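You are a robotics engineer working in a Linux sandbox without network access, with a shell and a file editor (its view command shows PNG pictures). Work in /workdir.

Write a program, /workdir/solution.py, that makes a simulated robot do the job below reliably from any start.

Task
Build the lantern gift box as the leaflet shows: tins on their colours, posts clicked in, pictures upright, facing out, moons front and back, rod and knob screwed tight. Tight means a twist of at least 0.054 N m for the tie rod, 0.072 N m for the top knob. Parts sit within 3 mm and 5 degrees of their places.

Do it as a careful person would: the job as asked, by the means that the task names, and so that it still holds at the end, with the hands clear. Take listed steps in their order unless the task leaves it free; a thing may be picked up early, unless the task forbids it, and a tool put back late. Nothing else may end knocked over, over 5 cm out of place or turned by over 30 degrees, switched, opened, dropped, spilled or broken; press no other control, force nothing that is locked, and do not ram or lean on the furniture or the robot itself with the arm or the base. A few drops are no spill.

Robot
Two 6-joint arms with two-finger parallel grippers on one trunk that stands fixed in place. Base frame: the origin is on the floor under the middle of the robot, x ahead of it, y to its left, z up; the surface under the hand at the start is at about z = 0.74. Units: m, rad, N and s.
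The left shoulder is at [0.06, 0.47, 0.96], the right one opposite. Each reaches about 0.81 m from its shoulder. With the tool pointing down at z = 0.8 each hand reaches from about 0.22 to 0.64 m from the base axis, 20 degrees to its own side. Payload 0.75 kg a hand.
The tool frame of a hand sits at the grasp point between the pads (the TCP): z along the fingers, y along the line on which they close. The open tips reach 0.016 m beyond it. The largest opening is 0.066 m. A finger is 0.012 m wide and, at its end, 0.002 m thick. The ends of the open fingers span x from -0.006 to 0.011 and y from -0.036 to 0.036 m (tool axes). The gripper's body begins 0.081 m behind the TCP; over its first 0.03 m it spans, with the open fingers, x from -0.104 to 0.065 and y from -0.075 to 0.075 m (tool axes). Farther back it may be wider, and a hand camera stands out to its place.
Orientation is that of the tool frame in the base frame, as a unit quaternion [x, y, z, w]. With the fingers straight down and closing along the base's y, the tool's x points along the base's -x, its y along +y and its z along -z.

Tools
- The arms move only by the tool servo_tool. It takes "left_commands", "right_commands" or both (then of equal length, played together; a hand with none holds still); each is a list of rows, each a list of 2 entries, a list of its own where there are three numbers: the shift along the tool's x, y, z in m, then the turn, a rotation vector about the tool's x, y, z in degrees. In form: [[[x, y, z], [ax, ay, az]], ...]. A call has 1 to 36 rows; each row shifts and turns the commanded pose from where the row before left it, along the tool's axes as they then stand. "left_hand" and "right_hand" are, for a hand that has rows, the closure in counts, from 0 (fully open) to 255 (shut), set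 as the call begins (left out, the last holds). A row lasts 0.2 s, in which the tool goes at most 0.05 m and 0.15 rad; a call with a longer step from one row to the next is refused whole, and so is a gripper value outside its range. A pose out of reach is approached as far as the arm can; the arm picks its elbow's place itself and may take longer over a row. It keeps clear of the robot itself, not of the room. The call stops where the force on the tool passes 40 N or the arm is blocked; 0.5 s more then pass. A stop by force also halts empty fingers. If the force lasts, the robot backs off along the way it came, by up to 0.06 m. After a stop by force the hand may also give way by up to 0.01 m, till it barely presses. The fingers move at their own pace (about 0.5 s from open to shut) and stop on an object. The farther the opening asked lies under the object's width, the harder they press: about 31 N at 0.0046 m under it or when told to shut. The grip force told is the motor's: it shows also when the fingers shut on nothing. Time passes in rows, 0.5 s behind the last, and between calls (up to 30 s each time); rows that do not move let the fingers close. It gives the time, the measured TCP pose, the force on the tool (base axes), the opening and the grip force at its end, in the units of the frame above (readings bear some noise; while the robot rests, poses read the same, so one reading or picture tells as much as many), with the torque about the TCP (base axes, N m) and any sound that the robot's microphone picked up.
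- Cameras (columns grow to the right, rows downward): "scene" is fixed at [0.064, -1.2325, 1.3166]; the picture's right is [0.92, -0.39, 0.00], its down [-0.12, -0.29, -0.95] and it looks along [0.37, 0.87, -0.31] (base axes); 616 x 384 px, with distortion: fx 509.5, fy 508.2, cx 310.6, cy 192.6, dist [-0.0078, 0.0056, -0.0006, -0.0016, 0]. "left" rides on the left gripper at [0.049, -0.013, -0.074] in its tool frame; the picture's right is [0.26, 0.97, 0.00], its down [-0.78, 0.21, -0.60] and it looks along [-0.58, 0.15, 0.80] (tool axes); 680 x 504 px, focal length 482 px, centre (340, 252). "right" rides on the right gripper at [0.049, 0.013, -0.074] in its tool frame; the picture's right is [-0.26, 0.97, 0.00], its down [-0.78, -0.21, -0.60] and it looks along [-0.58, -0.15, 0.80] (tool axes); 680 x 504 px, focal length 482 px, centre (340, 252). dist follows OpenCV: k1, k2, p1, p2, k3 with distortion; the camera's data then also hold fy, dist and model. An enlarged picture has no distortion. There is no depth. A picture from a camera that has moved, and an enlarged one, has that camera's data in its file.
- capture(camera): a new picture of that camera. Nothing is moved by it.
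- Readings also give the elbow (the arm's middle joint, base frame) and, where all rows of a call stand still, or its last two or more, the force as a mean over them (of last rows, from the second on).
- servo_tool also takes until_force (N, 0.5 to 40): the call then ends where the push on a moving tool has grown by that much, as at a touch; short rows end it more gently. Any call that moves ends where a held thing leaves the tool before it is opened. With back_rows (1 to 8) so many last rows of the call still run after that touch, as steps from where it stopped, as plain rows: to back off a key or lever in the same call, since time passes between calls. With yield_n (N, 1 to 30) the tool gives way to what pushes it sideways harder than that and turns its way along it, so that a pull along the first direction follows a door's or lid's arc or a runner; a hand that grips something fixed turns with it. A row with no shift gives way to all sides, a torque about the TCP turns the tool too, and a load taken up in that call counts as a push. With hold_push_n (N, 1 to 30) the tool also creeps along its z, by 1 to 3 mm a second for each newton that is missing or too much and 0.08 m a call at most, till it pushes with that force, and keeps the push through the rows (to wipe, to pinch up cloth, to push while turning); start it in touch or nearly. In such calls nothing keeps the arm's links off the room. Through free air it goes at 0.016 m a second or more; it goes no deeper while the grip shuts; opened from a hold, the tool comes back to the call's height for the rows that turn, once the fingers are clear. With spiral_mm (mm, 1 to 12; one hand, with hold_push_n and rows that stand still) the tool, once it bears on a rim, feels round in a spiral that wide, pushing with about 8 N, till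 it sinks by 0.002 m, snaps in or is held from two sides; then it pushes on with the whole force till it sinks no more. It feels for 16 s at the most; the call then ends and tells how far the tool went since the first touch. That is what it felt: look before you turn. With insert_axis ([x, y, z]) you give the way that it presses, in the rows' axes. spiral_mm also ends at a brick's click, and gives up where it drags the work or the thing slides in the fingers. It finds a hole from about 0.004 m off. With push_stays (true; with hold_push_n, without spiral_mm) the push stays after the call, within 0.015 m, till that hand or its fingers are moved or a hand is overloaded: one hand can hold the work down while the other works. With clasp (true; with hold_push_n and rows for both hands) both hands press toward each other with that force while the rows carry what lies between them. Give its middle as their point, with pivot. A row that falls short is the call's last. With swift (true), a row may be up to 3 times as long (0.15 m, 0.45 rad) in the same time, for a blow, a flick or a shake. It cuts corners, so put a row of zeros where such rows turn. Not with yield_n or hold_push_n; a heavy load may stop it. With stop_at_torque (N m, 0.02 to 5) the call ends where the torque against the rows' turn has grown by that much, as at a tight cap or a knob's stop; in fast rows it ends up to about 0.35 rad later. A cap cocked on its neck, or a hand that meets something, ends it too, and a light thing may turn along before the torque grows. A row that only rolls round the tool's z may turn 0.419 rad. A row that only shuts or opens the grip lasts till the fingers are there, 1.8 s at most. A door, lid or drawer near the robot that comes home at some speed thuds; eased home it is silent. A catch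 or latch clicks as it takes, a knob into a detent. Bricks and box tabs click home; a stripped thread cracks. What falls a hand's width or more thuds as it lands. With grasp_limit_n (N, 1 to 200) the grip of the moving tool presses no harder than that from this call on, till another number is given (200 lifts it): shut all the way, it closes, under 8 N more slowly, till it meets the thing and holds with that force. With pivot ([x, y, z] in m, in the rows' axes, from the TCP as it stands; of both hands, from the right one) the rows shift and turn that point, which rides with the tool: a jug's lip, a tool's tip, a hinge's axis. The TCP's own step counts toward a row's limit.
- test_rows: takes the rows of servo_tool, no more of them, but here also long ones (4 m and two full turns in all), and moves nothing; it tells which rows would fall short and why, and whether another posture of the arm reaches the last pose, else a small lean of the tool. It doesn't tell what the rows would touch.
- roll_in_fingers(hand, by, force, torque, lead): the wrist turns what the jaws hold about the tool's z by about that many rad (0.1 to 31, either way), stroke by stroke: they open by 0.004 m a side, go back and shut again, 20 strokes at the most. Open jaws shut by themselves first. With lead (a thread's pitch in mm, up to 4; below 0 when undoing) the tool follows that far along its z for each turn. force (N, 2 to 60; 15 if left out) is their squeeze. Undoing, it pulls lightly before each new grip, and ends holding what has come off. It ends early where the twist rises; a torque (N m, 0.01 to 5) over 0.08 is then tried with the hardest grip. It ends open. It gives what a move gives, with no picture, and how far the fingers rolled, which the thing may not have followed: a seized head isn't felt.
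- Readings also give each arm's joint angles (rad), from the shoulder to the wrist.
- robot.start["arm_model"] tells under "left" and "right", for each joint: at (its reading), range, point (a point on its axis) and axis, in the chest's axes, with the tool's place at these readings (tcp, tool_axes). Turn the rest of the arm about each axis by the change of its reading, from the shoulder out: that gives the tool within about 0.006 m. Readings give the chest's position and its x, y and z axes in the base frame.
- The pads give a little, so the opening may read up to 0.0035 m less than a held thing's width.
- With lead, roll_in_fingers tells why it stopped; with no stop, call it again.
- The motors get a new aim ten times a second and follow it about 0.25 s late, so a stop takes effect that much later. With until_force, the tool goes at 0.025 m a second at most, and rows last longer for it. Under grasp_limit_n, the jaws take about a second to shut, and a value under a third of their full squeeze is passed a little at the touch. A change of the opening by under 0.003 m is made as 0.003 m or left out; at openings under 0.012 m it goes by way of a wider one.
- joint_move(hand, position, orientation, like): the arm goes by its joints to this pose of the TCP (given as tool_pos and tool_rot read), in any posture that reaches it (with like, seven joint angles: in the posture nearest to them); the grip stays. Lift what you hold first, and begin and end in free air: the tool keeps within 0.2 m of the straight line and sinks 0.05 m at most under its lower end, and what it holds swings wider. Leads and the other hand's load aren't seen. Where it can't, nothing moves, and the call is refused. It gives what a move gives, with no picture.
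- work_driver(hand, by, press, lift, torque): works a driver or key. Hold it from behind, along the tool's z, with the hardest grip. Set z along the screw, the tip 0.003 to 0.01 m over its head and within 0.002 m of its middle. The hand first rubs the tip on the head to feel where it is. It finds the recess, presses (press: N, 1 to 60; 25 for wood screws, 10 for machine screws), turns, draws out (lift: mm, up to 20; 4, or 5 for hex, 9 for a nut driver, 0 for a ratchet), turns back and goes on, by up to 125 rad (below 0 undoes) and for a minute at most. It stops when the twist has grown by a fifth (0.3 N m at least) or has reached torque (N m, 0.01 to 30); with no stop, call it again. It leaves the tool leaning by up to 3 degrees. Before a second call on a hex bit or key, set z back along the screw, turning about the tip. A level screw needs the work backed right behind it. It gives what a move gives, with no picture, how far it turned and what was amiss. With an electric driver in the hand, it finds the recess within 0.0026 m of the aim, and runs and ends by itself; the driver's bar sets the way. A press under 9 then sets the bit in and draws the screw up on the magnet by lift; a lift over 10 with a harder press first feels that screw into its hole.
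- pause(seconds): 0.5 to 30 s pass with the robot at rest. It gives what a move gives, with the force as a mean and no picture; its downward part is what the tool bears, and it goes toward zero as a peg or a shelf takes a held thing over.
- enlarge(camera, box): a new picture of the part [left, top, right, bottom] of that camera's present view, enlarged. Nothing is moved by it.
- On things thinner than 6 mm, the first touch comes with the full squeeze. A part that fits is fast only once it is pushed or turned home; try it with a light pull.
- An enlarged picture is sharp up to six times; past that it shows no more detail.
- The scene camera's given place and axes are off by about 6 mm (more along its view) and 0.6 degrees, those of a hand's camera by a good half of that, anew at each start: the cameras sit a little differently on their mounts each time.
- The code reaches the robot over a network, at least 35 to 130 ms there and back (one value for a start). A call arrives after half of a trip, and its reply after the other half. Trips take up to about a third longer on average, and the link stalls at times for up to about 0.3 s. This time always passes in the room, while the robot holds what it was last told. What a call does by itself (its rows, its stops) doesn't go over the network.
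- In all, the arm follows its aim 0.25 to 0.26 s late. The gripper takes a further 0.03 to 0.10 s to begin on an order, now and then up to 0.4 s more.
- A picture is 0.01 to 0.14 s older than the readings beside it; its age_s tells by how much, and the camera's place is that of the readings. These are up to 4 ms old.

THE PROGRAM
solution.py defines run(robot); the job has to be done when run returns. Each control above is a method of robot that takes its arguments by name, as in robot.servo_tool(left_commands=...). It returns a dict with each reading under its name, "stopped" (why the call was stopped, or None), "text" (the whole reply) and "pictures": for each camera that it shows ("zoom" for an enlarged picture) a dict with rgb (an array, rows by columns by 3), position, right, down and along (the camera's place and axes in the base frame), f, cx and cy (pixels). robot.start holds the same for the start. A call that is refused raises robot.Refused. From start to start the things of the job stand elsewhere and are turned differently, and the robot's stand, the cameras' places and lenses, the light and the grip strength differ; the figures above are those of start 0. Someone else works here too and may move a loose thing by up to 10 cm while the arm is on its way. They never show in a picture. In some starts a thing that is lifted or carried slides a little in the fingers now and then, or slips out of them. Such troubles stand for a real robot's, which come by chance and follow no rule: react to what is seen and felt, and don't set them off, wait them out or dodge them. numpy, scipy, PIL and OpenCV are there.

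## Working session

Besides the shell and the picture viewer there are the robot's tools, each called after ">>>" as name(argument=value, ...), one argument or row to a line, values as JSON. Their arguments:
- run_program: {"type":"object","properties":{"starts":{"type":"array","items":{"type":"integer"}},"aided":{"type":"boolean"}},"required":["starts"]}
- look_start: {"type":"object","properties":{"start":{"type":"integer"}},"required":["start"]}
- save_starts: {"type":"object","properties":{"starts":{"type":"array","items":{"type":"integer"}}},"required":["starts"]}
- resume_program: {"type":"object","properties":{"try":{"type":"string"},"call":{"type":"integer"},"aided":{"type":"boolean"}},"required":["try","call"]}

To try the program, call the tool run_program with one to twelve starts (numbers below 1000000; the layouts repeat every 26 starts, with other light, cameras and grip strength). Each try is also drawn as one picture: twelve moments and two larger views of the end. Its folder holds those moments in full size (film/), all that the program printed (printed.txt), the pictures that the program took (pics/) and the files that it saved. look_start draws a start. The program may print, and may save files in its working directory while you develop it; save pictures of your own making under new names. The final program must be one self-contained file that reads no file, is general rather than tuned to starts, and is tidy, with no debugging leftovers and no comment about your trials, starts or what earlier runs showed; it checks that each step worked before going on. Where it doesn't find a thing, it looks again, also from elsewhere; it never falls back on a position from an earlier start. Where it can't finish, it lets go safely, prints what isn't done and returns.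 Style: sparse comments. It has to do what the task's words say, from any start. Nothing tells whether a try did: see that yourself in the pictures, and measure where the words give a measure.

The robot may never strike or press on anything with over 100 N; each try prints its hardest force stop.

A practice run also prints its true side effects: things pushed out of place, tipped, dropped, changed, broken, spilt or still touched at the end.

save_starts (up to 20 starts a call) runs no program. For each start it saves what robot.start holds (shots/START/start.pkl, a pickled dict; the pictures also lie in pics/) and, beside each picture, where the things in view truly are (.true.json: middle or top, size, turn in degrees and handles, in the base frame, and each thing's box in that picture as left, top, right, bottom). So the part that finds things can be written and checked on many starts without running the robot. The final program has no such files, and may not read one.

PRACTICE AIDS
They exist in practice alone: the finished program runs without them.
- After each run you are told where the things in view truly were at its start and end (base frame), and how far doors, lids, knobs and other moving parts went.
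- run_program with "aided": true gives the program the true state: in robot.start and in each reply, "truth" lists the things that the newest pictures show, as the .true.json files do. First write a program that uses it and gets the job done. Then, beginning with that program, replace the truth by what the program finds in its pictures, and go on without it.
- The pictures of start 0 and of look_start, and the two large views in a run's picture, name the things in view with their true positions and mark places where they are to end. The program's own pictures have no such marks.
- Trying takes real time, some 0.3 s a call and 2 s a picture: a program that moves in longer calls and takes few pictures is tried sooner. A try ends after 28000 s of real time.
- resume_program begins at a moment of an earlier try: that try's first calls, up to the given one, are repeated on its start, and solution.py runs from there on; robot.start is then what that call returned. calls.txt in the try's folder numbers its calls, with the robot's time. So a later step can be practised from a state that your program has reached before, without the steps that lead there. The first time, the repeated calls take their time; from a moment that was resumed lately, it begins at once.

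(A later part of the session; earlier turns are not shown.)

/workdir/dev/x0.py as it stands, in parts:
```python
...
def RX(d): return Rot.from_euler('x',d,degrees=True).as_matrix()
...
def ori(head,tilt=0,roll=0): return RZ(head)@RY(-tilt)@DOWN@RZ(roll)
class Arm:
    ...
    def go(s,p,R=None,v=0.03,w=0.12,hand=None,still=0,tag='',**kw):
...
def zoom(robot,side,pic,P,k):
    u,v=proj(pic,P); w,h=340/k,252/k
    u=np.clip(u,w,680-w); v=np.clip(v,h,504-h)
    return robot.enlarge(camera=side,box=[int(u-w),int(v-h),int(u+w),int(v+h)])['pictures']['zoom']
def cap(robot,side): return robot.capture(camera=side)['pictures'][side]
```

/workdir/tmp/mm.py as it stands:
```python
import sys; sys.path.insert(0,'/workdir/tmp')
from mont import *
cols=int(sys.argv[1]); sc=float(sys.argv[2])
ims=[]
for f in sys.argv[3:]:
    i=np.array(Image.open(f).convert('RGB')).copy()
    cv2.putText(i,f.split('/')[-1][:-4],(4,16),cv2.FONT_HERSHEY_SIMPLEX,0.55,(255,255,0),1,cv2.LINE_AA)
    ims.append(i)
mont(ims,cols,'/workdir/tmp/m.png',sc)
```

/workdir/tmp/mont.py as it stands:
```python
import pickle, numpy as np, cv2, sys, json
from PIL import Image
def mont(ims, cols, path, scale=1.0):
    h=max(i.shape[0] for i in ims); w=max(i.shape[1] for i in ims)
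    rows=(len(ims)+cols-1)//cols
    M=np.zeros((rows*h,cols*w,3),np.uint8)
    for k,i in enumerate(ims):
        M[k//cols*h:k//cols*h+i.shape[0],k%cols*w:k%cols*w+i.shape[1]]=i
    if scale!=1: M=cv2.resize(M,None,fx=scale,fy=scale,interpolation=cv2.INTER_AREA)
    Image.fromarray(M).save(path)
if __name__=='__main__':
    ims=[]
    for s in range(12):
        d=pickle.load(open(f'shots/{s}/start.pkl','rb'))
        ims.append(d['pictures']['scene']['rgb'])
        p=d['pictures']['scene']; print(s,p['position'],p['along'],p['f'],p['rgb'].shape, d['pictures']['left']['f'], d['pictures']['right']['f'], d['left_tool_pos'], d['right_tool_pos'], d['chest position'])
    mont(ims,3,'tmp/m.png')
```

View /workdir/tmp/m.png

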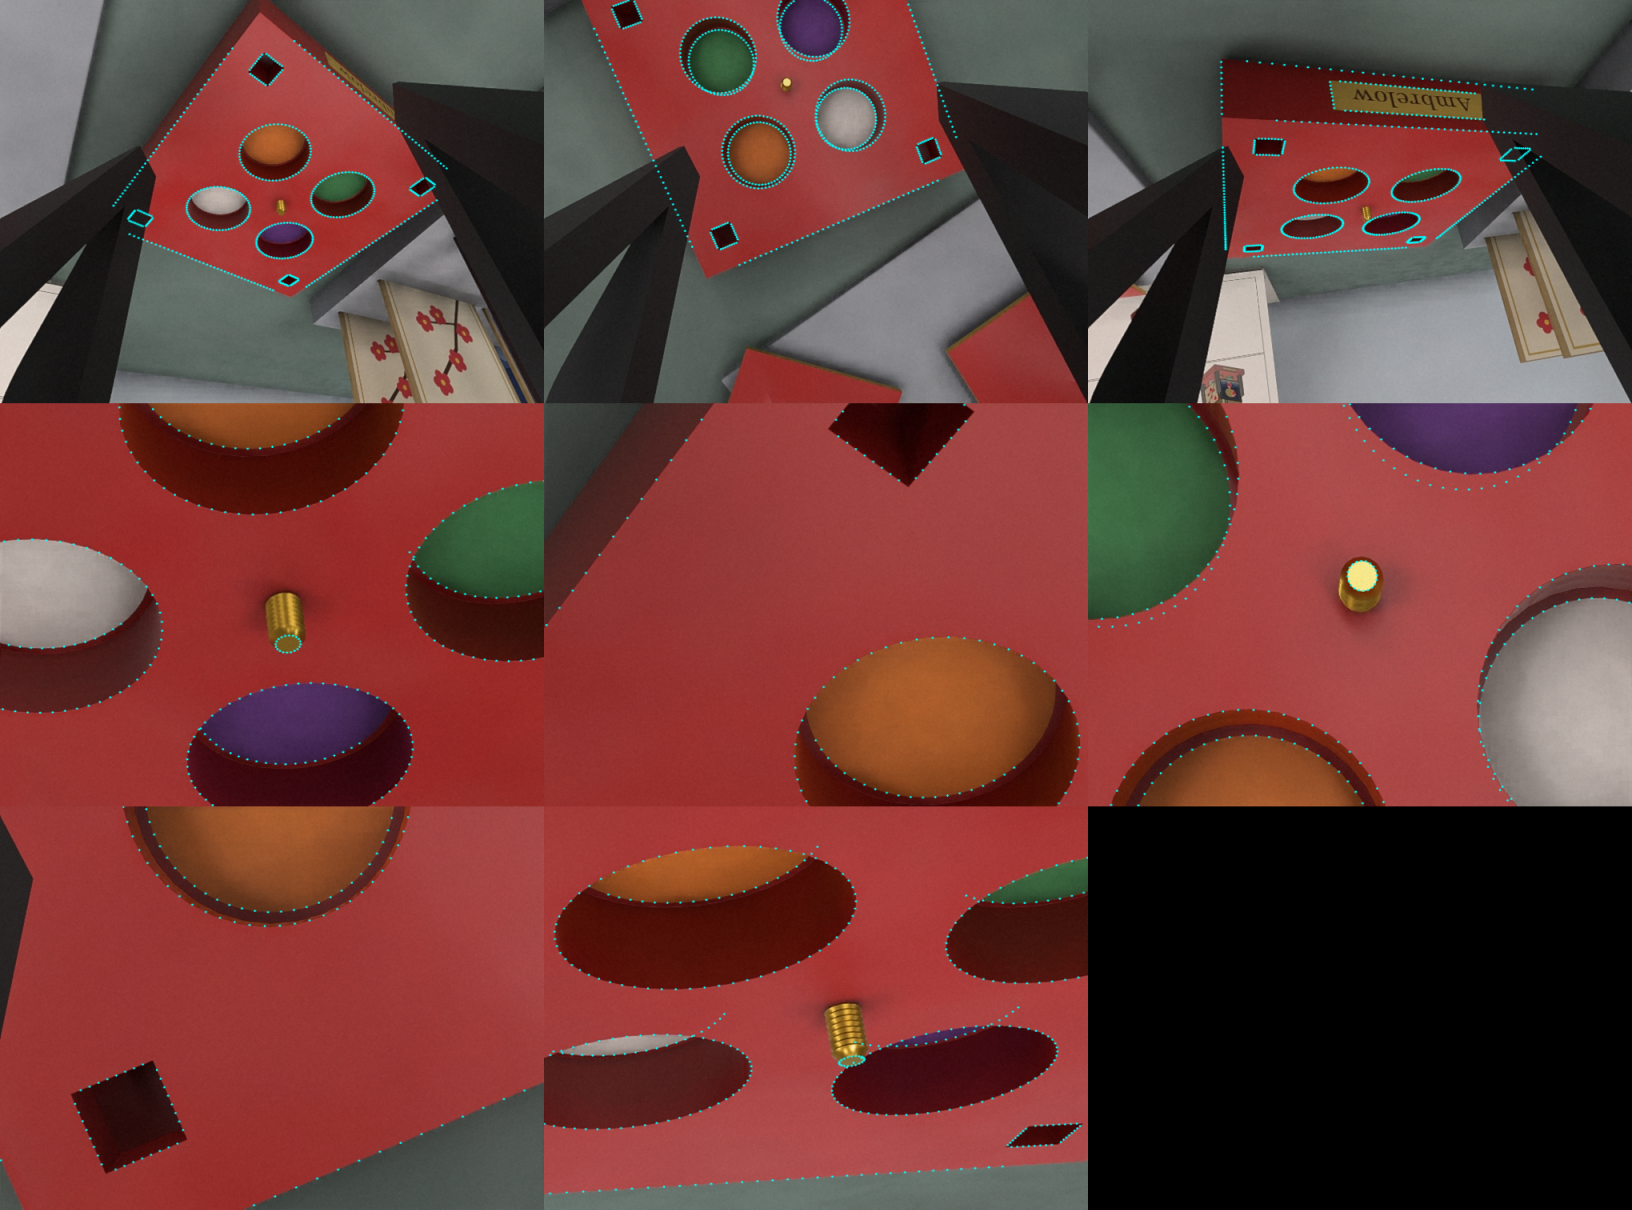

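```bash
cd /workdir; cat >> dev/x0.py <<'E'
CAM={'left':(np.array([.049,-.013,-.074]),np.array([-.58,.15,.8])),'right':(np.array([.049,.013,-.074]),np.array([-.58,-.15,.8]))}
def settle(A,p,R=None,n=3,**k):
    p=np.array(p,float); A.go(p,R,**k)
    for i in range(n): A.go(A.p+(p-A.mp))
def viewpose(side,target,dist,head,tilt,roll=0):
    R=ori(head,tilt,roll); c,a=CAM[side]; a=a/np.linalg.norm(a)
    return np.array(target)-R@(c+a*dist),R
E
cat dev/x0.py > solution.py; cat >> solution.py <<'E'
def run(robot):
    L=Arm(robot,'left'); R=Arm(robot,'right')
    # gripper pictures
    L.go([0.33,0.08,0.95],ori(0,0),still=2)
    R.go(*viewpose('right',[0.33,0.08,1.01],0.33,90,50),still=2); p=cap(robot,'right')
    L.go([0.33,0.08,0.95],ori(-90,0),still=2); p=cap(robot,'right')
    for h in (0,60,120,180,230,255):
        L.go(L.p,hand=h,still=5); print('open',h,L.last['left_opening'],L.last['left_grasp_force']); cap(robot,'left')
    p=cap(robot,'right')
    L.go([0.33,0.08,0.95],ori(0,0),still=2); p=cap(robot,'right'); zoom(robot,'right',p,[0.33,0.08,0.96],3)
    # post
    O=ori(0,15)
    L.go([0.45,0.2,0.97],O,hand=90)
    settle(L,[0.522,0.196,0.93],O); cap(robot,'left')
    settle(L,[0.522,0.196,0.882],O); cap(robot,'left')
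    L.go(L.p,hand=255,still=5); print(L.last['text']); cap(robot,'left')
    L.go(L.p+[0,0,0.04],v=0.01); cap(robot,'left')
    L.go(L.p+[0,0,0.08])
    L.go([0.33,0.08,1.06],O,still=2); cap(robot,'left')
    R.go(*viewpose('right',[0.33,0.08,0.95],0.2,90,53),still=2); p=cap(robot,'right'); zoom(robot,'right',p,[0.33,0.08,0.94],4)
    L.go([0.33,0.08,1.06],ori(-45,15),still=2);  p=cap(robot,'right'); zoom(robot,'right',p,[0.33,0.08,0.94],4)
    L.go([0.33,0.08,1.06],RX(-40)@ori(0,15),still=2);  p=cap(robot,'right'); zoom(robot,'right',p,np.array([0.33,0.08,1.06])+RX(-40)@[0,0,-.125],3)
E
```

```text
(no output)
```

>>> run_program(
  starts=[0],
)

```text
start 0: the program ran to its end; ended at 54 s after 48 calls; force stops 0; side effects: lb post2 is still touched; picture: runs/007_start0/film.png
truly, at the start (base frame, m): lantern base middle [0.548, -0.011, 0.76], turned -102.0 degrees; tea tin middle [0.447, 0.213, 0.799], turned -90.0 degrees; tea tin middle [0.447, 0.349, 0.799], turned -90.0 degrees; tea tin middle [0.447, 0.145, 0.799], turned -90.0 degrees; tea tin middle [0.447, 0.281, 0.799], turned -90.0 degrees; moon panel middle [0.602, 0.316, 0.815], turned -90.0 degrees; blossom panel middle [0.602, 0.18, 0.815], turned -90.0 degrees; moon panel middle [0.665, 0.316, 0.815], turned -90.0 degrees; blossom panel middle [0.665, 0.18, 0.815], turned -90.0 degrees; large roof middle [0.635, -0.305, 0.775], turned -91.0 degrees; small roof middle [0.428, -0.205, 0.766], turned 127.0 degrees; corner post middle [0.522, 0.3, 0.825], turned -90.0 degrees; corner post middle [0.522, 0.248, 0.825], turned -90.0 degrees; corner post middle [0.522, 0.196, 0.825], turned -90.0 degrees; corner post middle [0.522, 0.144, 0.825], turned -90.0 degrees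; tie rod middle [0.522, 0.352, 0.852], turned -90.0 degrees
truly, at the end (base frame, m): lantern base middle [0.548, -0.011, 0.76], turned -102.0 degrees; tea tin middle [0.447, 0.213, 0.799], turned -90.0 degrees; tea tin middle [0.447, 0.349, 0.799], turned -90.0 degrees; tea tin middle [0.447, 0.145, 0.799], turned -90.0 degrees; tea tin middle [0.447, 0.281, 0.799], turned -90.0 degrees; moon panel middle [0.602, 0.316, 0.815], turned -90.0 degrees; blossom panel middle [0.602, 0.18, 0.815], turned -90.0 degrees; moon panel middle [0.665, 0.316, 0.815], turned -90.0 degrees; blossom panel middle [0.665, 0.18, 0.815], turned -90.0 degrees; large roof middle [0.635, -0.305, 0.775], turned -91.0 degrees; small roof middle [0.428, -0.205, 0.766], turned 127.0 degrees; corner post middle [0.522, 0.3, 0.825], turned -90.0 degrees; corner post middle [0.522, 0.248, 0.825], turned -90.0 degrees; corner post middle [0.33, 0.042, 1.012], turned -94.0 degrees; corner post middle [0.522, 0.144, 0.825], turned -90.0 degrees; tie rod middle [0.522, 0.352, 0.852], turned -90.0 degrees
 [0.08 0.07 0.24] F [-9.2  4.7 -1.6] stop None pics []
 left t 32.9 cmd [0.5245 0.1952 0.929 ] err [-0.9 -1.   1.4] rot [-0.01 -0.06  0.11] F [-0.5  0.3  0.8] stop None pics []
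 left t 33.7 cmd [0.5229 0.197  0.9286] err [ 0.6 -2.7  0.4] rot [ 0.   -0.06  0.  ] F [ 3.9 -2.5  0.9] stop None pics []
 left t 34.9 cmd [0.522 0.196 0.882] err [ 0.6 -1.5  7.5] rot [-0.33 -0.29 -0.16] F [ 0.8 -0.9  3.1] stop None pics []
 left t 35.8 cmd [0.5214 0.1975 0.8745] err [ 0.2 -2.2  7.2] rot [-0.3  -0.29 -0.39] F [ 1.4 -0.4  2.2] stop None pics []
 left t 36.6 cmd [0.5218 0.1982 0.8748] err [-0.3 -2.7  5.2] rot [-0.18 -0.17 -0.37] F [-1.1 -0.4  2.2] stop None pics []
 left t 37.4 cmd [0.5223 0.1987 0.8768] err [-0.8 -3.1  3. ] rot [-0.18 -0.17 -0.37] F [ 1.  -0.2  0.8] stop None pics []
 left t 39.6 cmd [0.5223 0.1987 0.8768] err [-0.7 -2.7  2.9] rot [-0.08 -0.17 -0.24] F [-0.3 -0.1  3.1] stop None pics []
time: 39.6
left_tool_pos: [0.5216, 0.196, 0.8797]
left_tool_rot: [0.002, 0.991, -0.001, 0.132]
left_wrist_force: [-0.3, -0.1, 3.1]
left_mean force: [0.04, -0.21, 2.04]
left_torque: [-0.05, 0.03, -0.06]
left_opening: 0.017
left_grasp_force: 31.2
left_joint angles: [0.59, 0.571, 0.0, 1.368, -0.173, 0.986, 0.663]
left_elbow: [0.2359, 0.3522, 1.1799]
right_tool_pos: [0.2923, -0.1579, 1.0255]
right_tool_rot: [-0.638, 0.64, 0.301, 0.304]
right_wrist_force: [-0.4, 0.6, 0.3]
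right_mean force: [-0.77, 0.15, 0.59]
right_torque: [-0.02, 0.05, -0.06]
right_opening: 0.0659
right_grasp_force: 0.1
right_joint angles: [0.599, -0.188, 0.0, 2.147, 0.986, 0.869, -1.52]
right_elbow: [0.062, -0.4689, 1.266]
left joints allow a turn about the tool's z of: [3.665, -2.269]
chest position: [-0.0, 0.0, 0.9601]
chest axes: [[1.0, 0.0, 0.0001], [0.0, 1.0, 0.0], [-0.0001, 0.0, 1.0]]
 left t 41.4 cmd [0.5223 0.1987 0.9168] err [ -4.2  -0.2 -14.6] rot [1.01 1.45 0.25] F [ 0.  -1.  -4.8] stop None pics []
 left t 42.8 cmd [0.5223 0.1987 0.9968] err [ -1.7  -0.7 -15.1] rot [1.04 1.33 0.02] F [ 0.  -0.8 -2.9] stop None pics []
 left t 45.4 cmd [0.33 0.08 1.06] err [  0.6  -0.4 -10.7] rot [ 1.52  0.64 -0.15] F [-1.   1.4 -4. ] stop None pics []
 right t 47.6 cmd [ 0.313  -0.0291  0.9482] err [-1.4835 -2.587   1.1505] rot [-0.01  0.36 -0.18] F [-4.7 -4.6  1.2] stop None pics []
 left t 50.3 cmd [0.33 0.08 1.06] err [-0.9 -2.3 -6.3] rot [1.05 0.15 0.07] F [ 2.8 -4.5 -0.1] stop None pics []
 left t 53.5 cmd [0.33 0.08 1.06] err [-1.6 -2.3 -6. ] rot [ 0.94  0.08 -0.48] F [ 4.8 -6.5  0.7] stop None pics []
```

```bash
cd /workdir; grep open runs/007_start0/printed.txt | grep -v _open;  ls runs/007_start0/pics/*.png | xargs -n1 basename | tr '\n' ' '; python3 tmp/mm.py 4 0.72 $(ls runs/007_start0/pics/*.png | sed -n '4,6p;9p;11,14p;16,25p')
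```

```text
open 0 0.0659 0.0
open 60 0.05 0.1
open 120 0.0352 0.0
open 180 0.0189 0.1
open 230 0.0059 0.0
open 255 0.0 24.3
000_left.png 000_right.png 000_scene.png 004_right.png 006_right.png 009_left.png 011_left.png 013_left.png 016_left.png 018_left.png 020_left.png 021_right.png 024_right.png 025_zoom.png 032_left.png 037_left.png 040_left.png 042_left.png 046_left.png 048_right.png 049_zoom.png 051_right.png 053_zoom.png 055_right.png 056_zoom.png 
```

View /workdir/tmp/m.png

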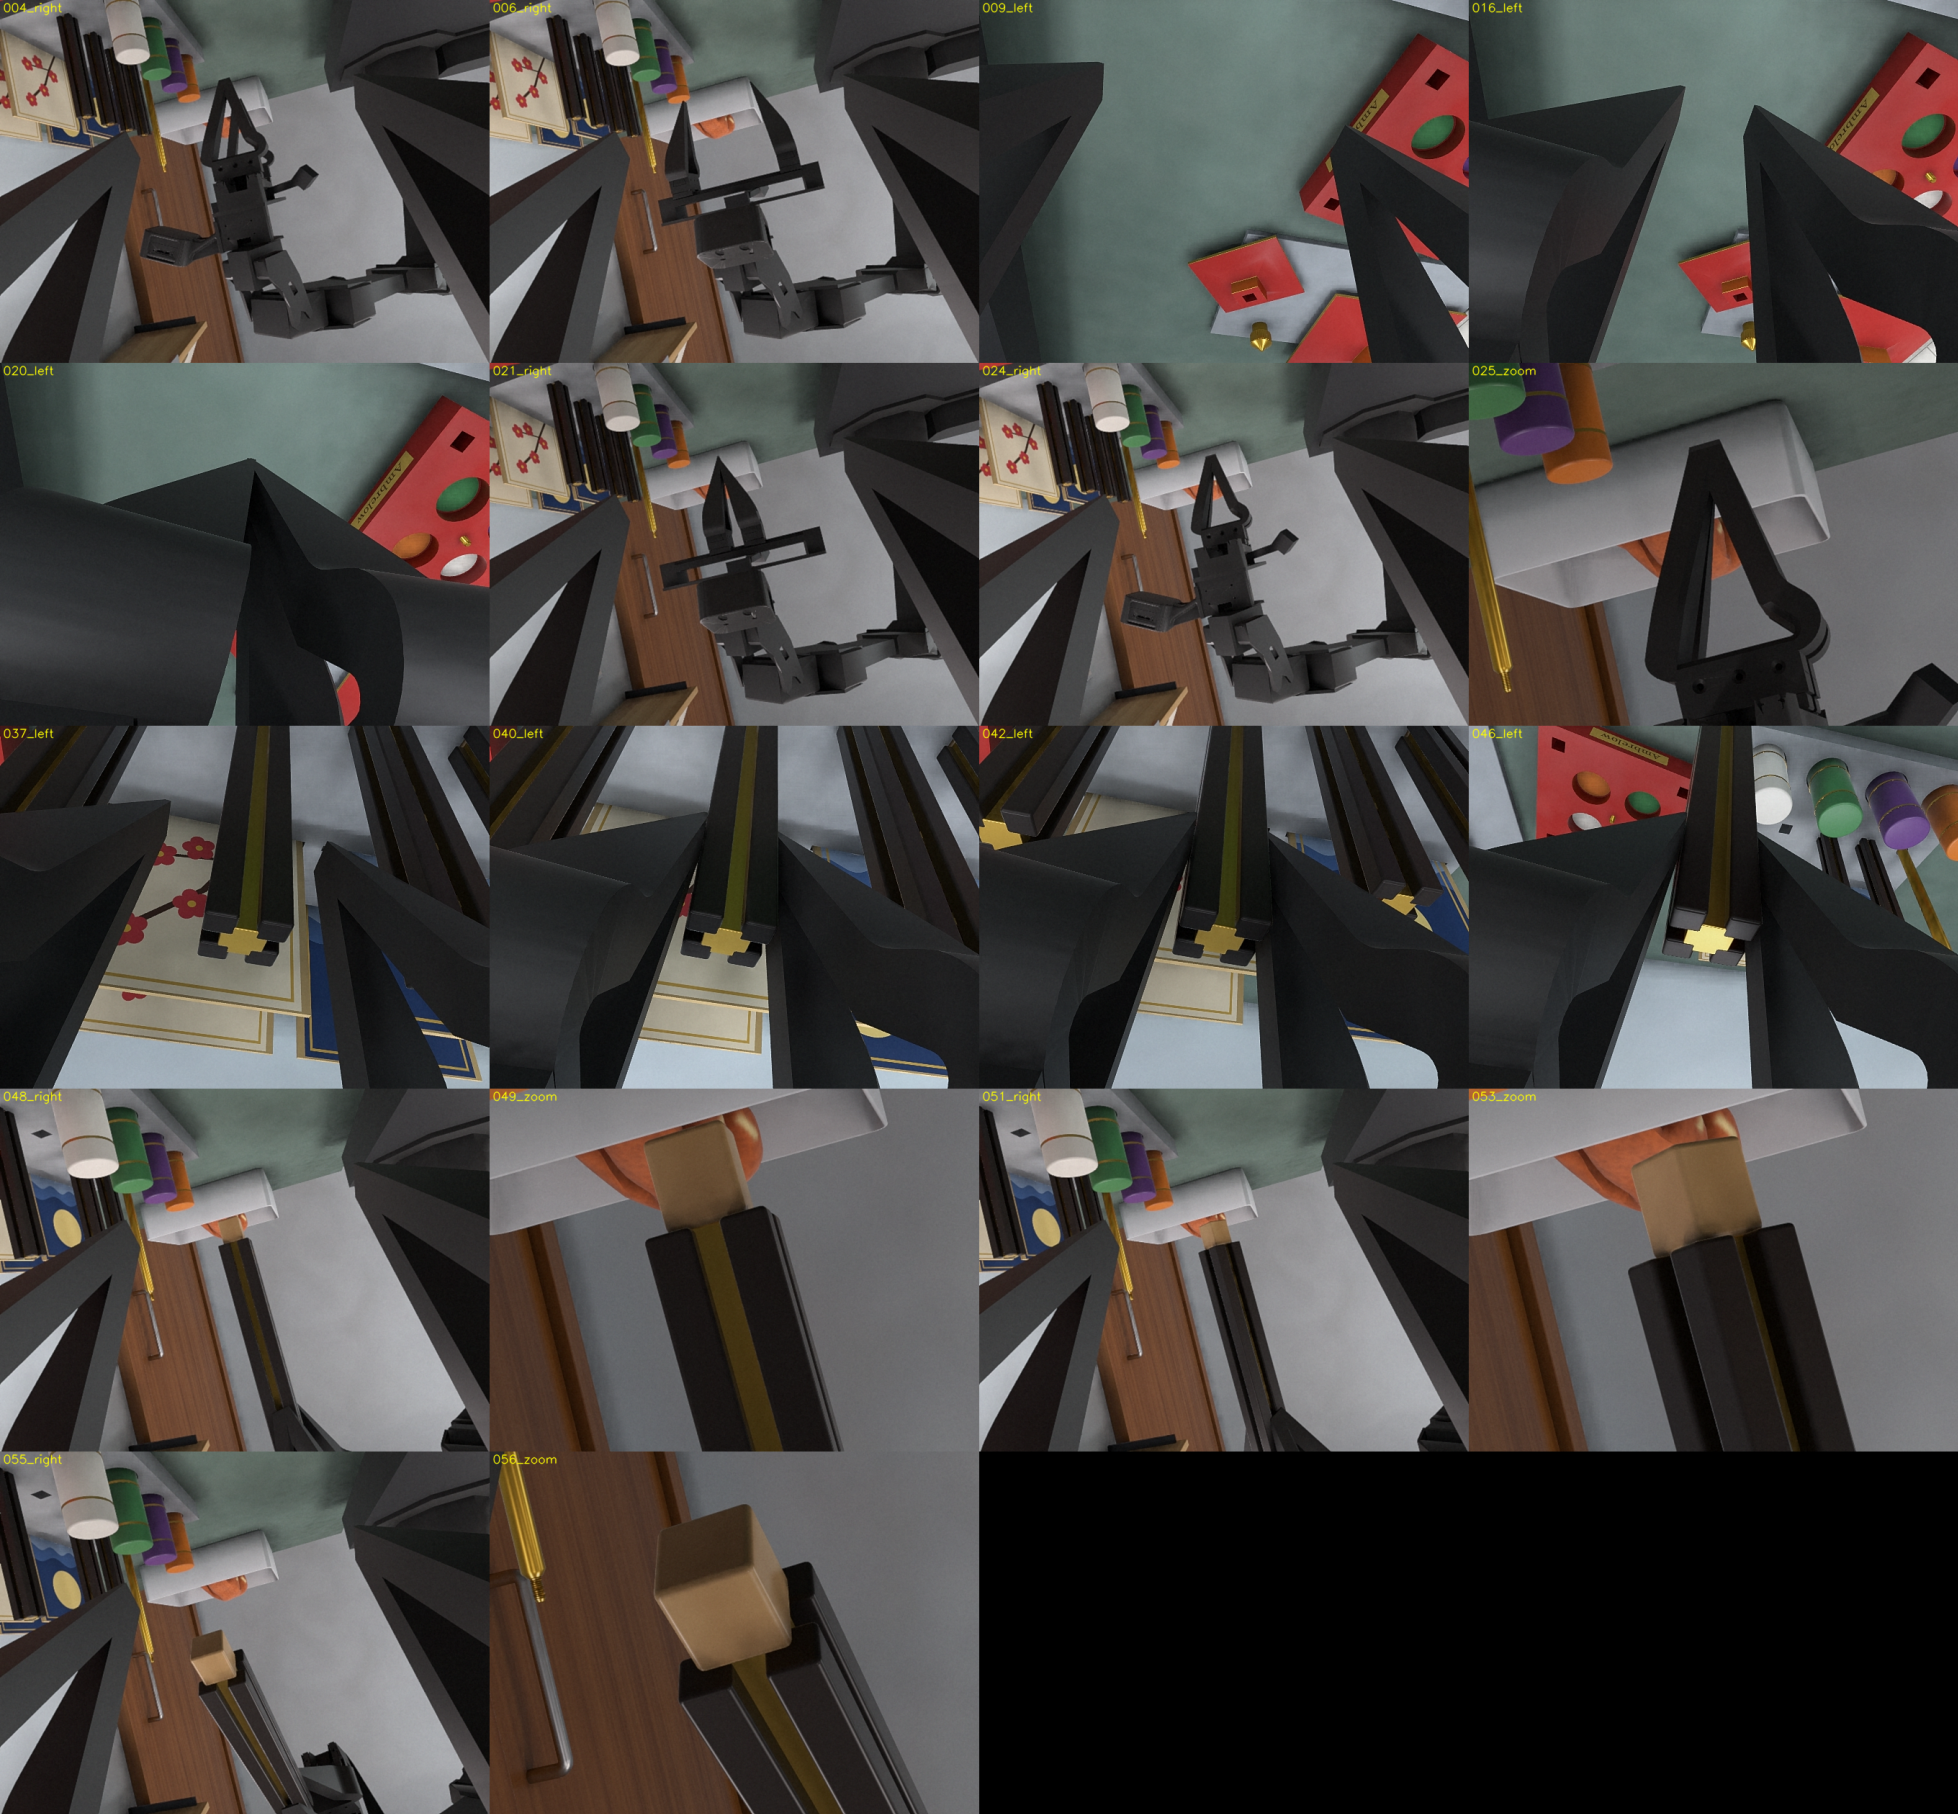

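```bash
cd /workdir; cat > tmp/grid.py <<'E'
import sys; sys.path.insert(0,'/workdir/tmp')
from mont import *
cols=int(sys.argv[1]); sc=float(sys.argv[2]); gam=float(sys.argv[3])
ims=[]
for f in sys.argv[4:]:
    i=np.array(Image.open(f).convert('RGB')); i=(255*(i/255.)**gam).astype(np.uint8)
    i=cv2.resize(i,None,fx=sc,fy=sc,interpolation=cv2.INTER_CUBIC)
    for x in range(0,700,50):
        for y in range(0,520,50):
            cv2.drawMarker(i,(int((x+.5)*sc),int((y+.5)*sc)),(255,255,0),cv2.MARKER_CROSS,5,1)
        cv2.putText(i,str(x),(int(x*sc)+2,12),0,.4,(255,255,0),1); cv2.putText(i,str(x),(2,int(x*sc)+12),0,.4,(255,255,0),1)
    ims.append(i)
mont(ims,cols,'/workdir/tmp/m.png')
E
python3 tmp/grid.py 2 1.35 0.6 runs/007_start0/pics/0{09,13,16,18}_left.png
```

```text
(no output)
```

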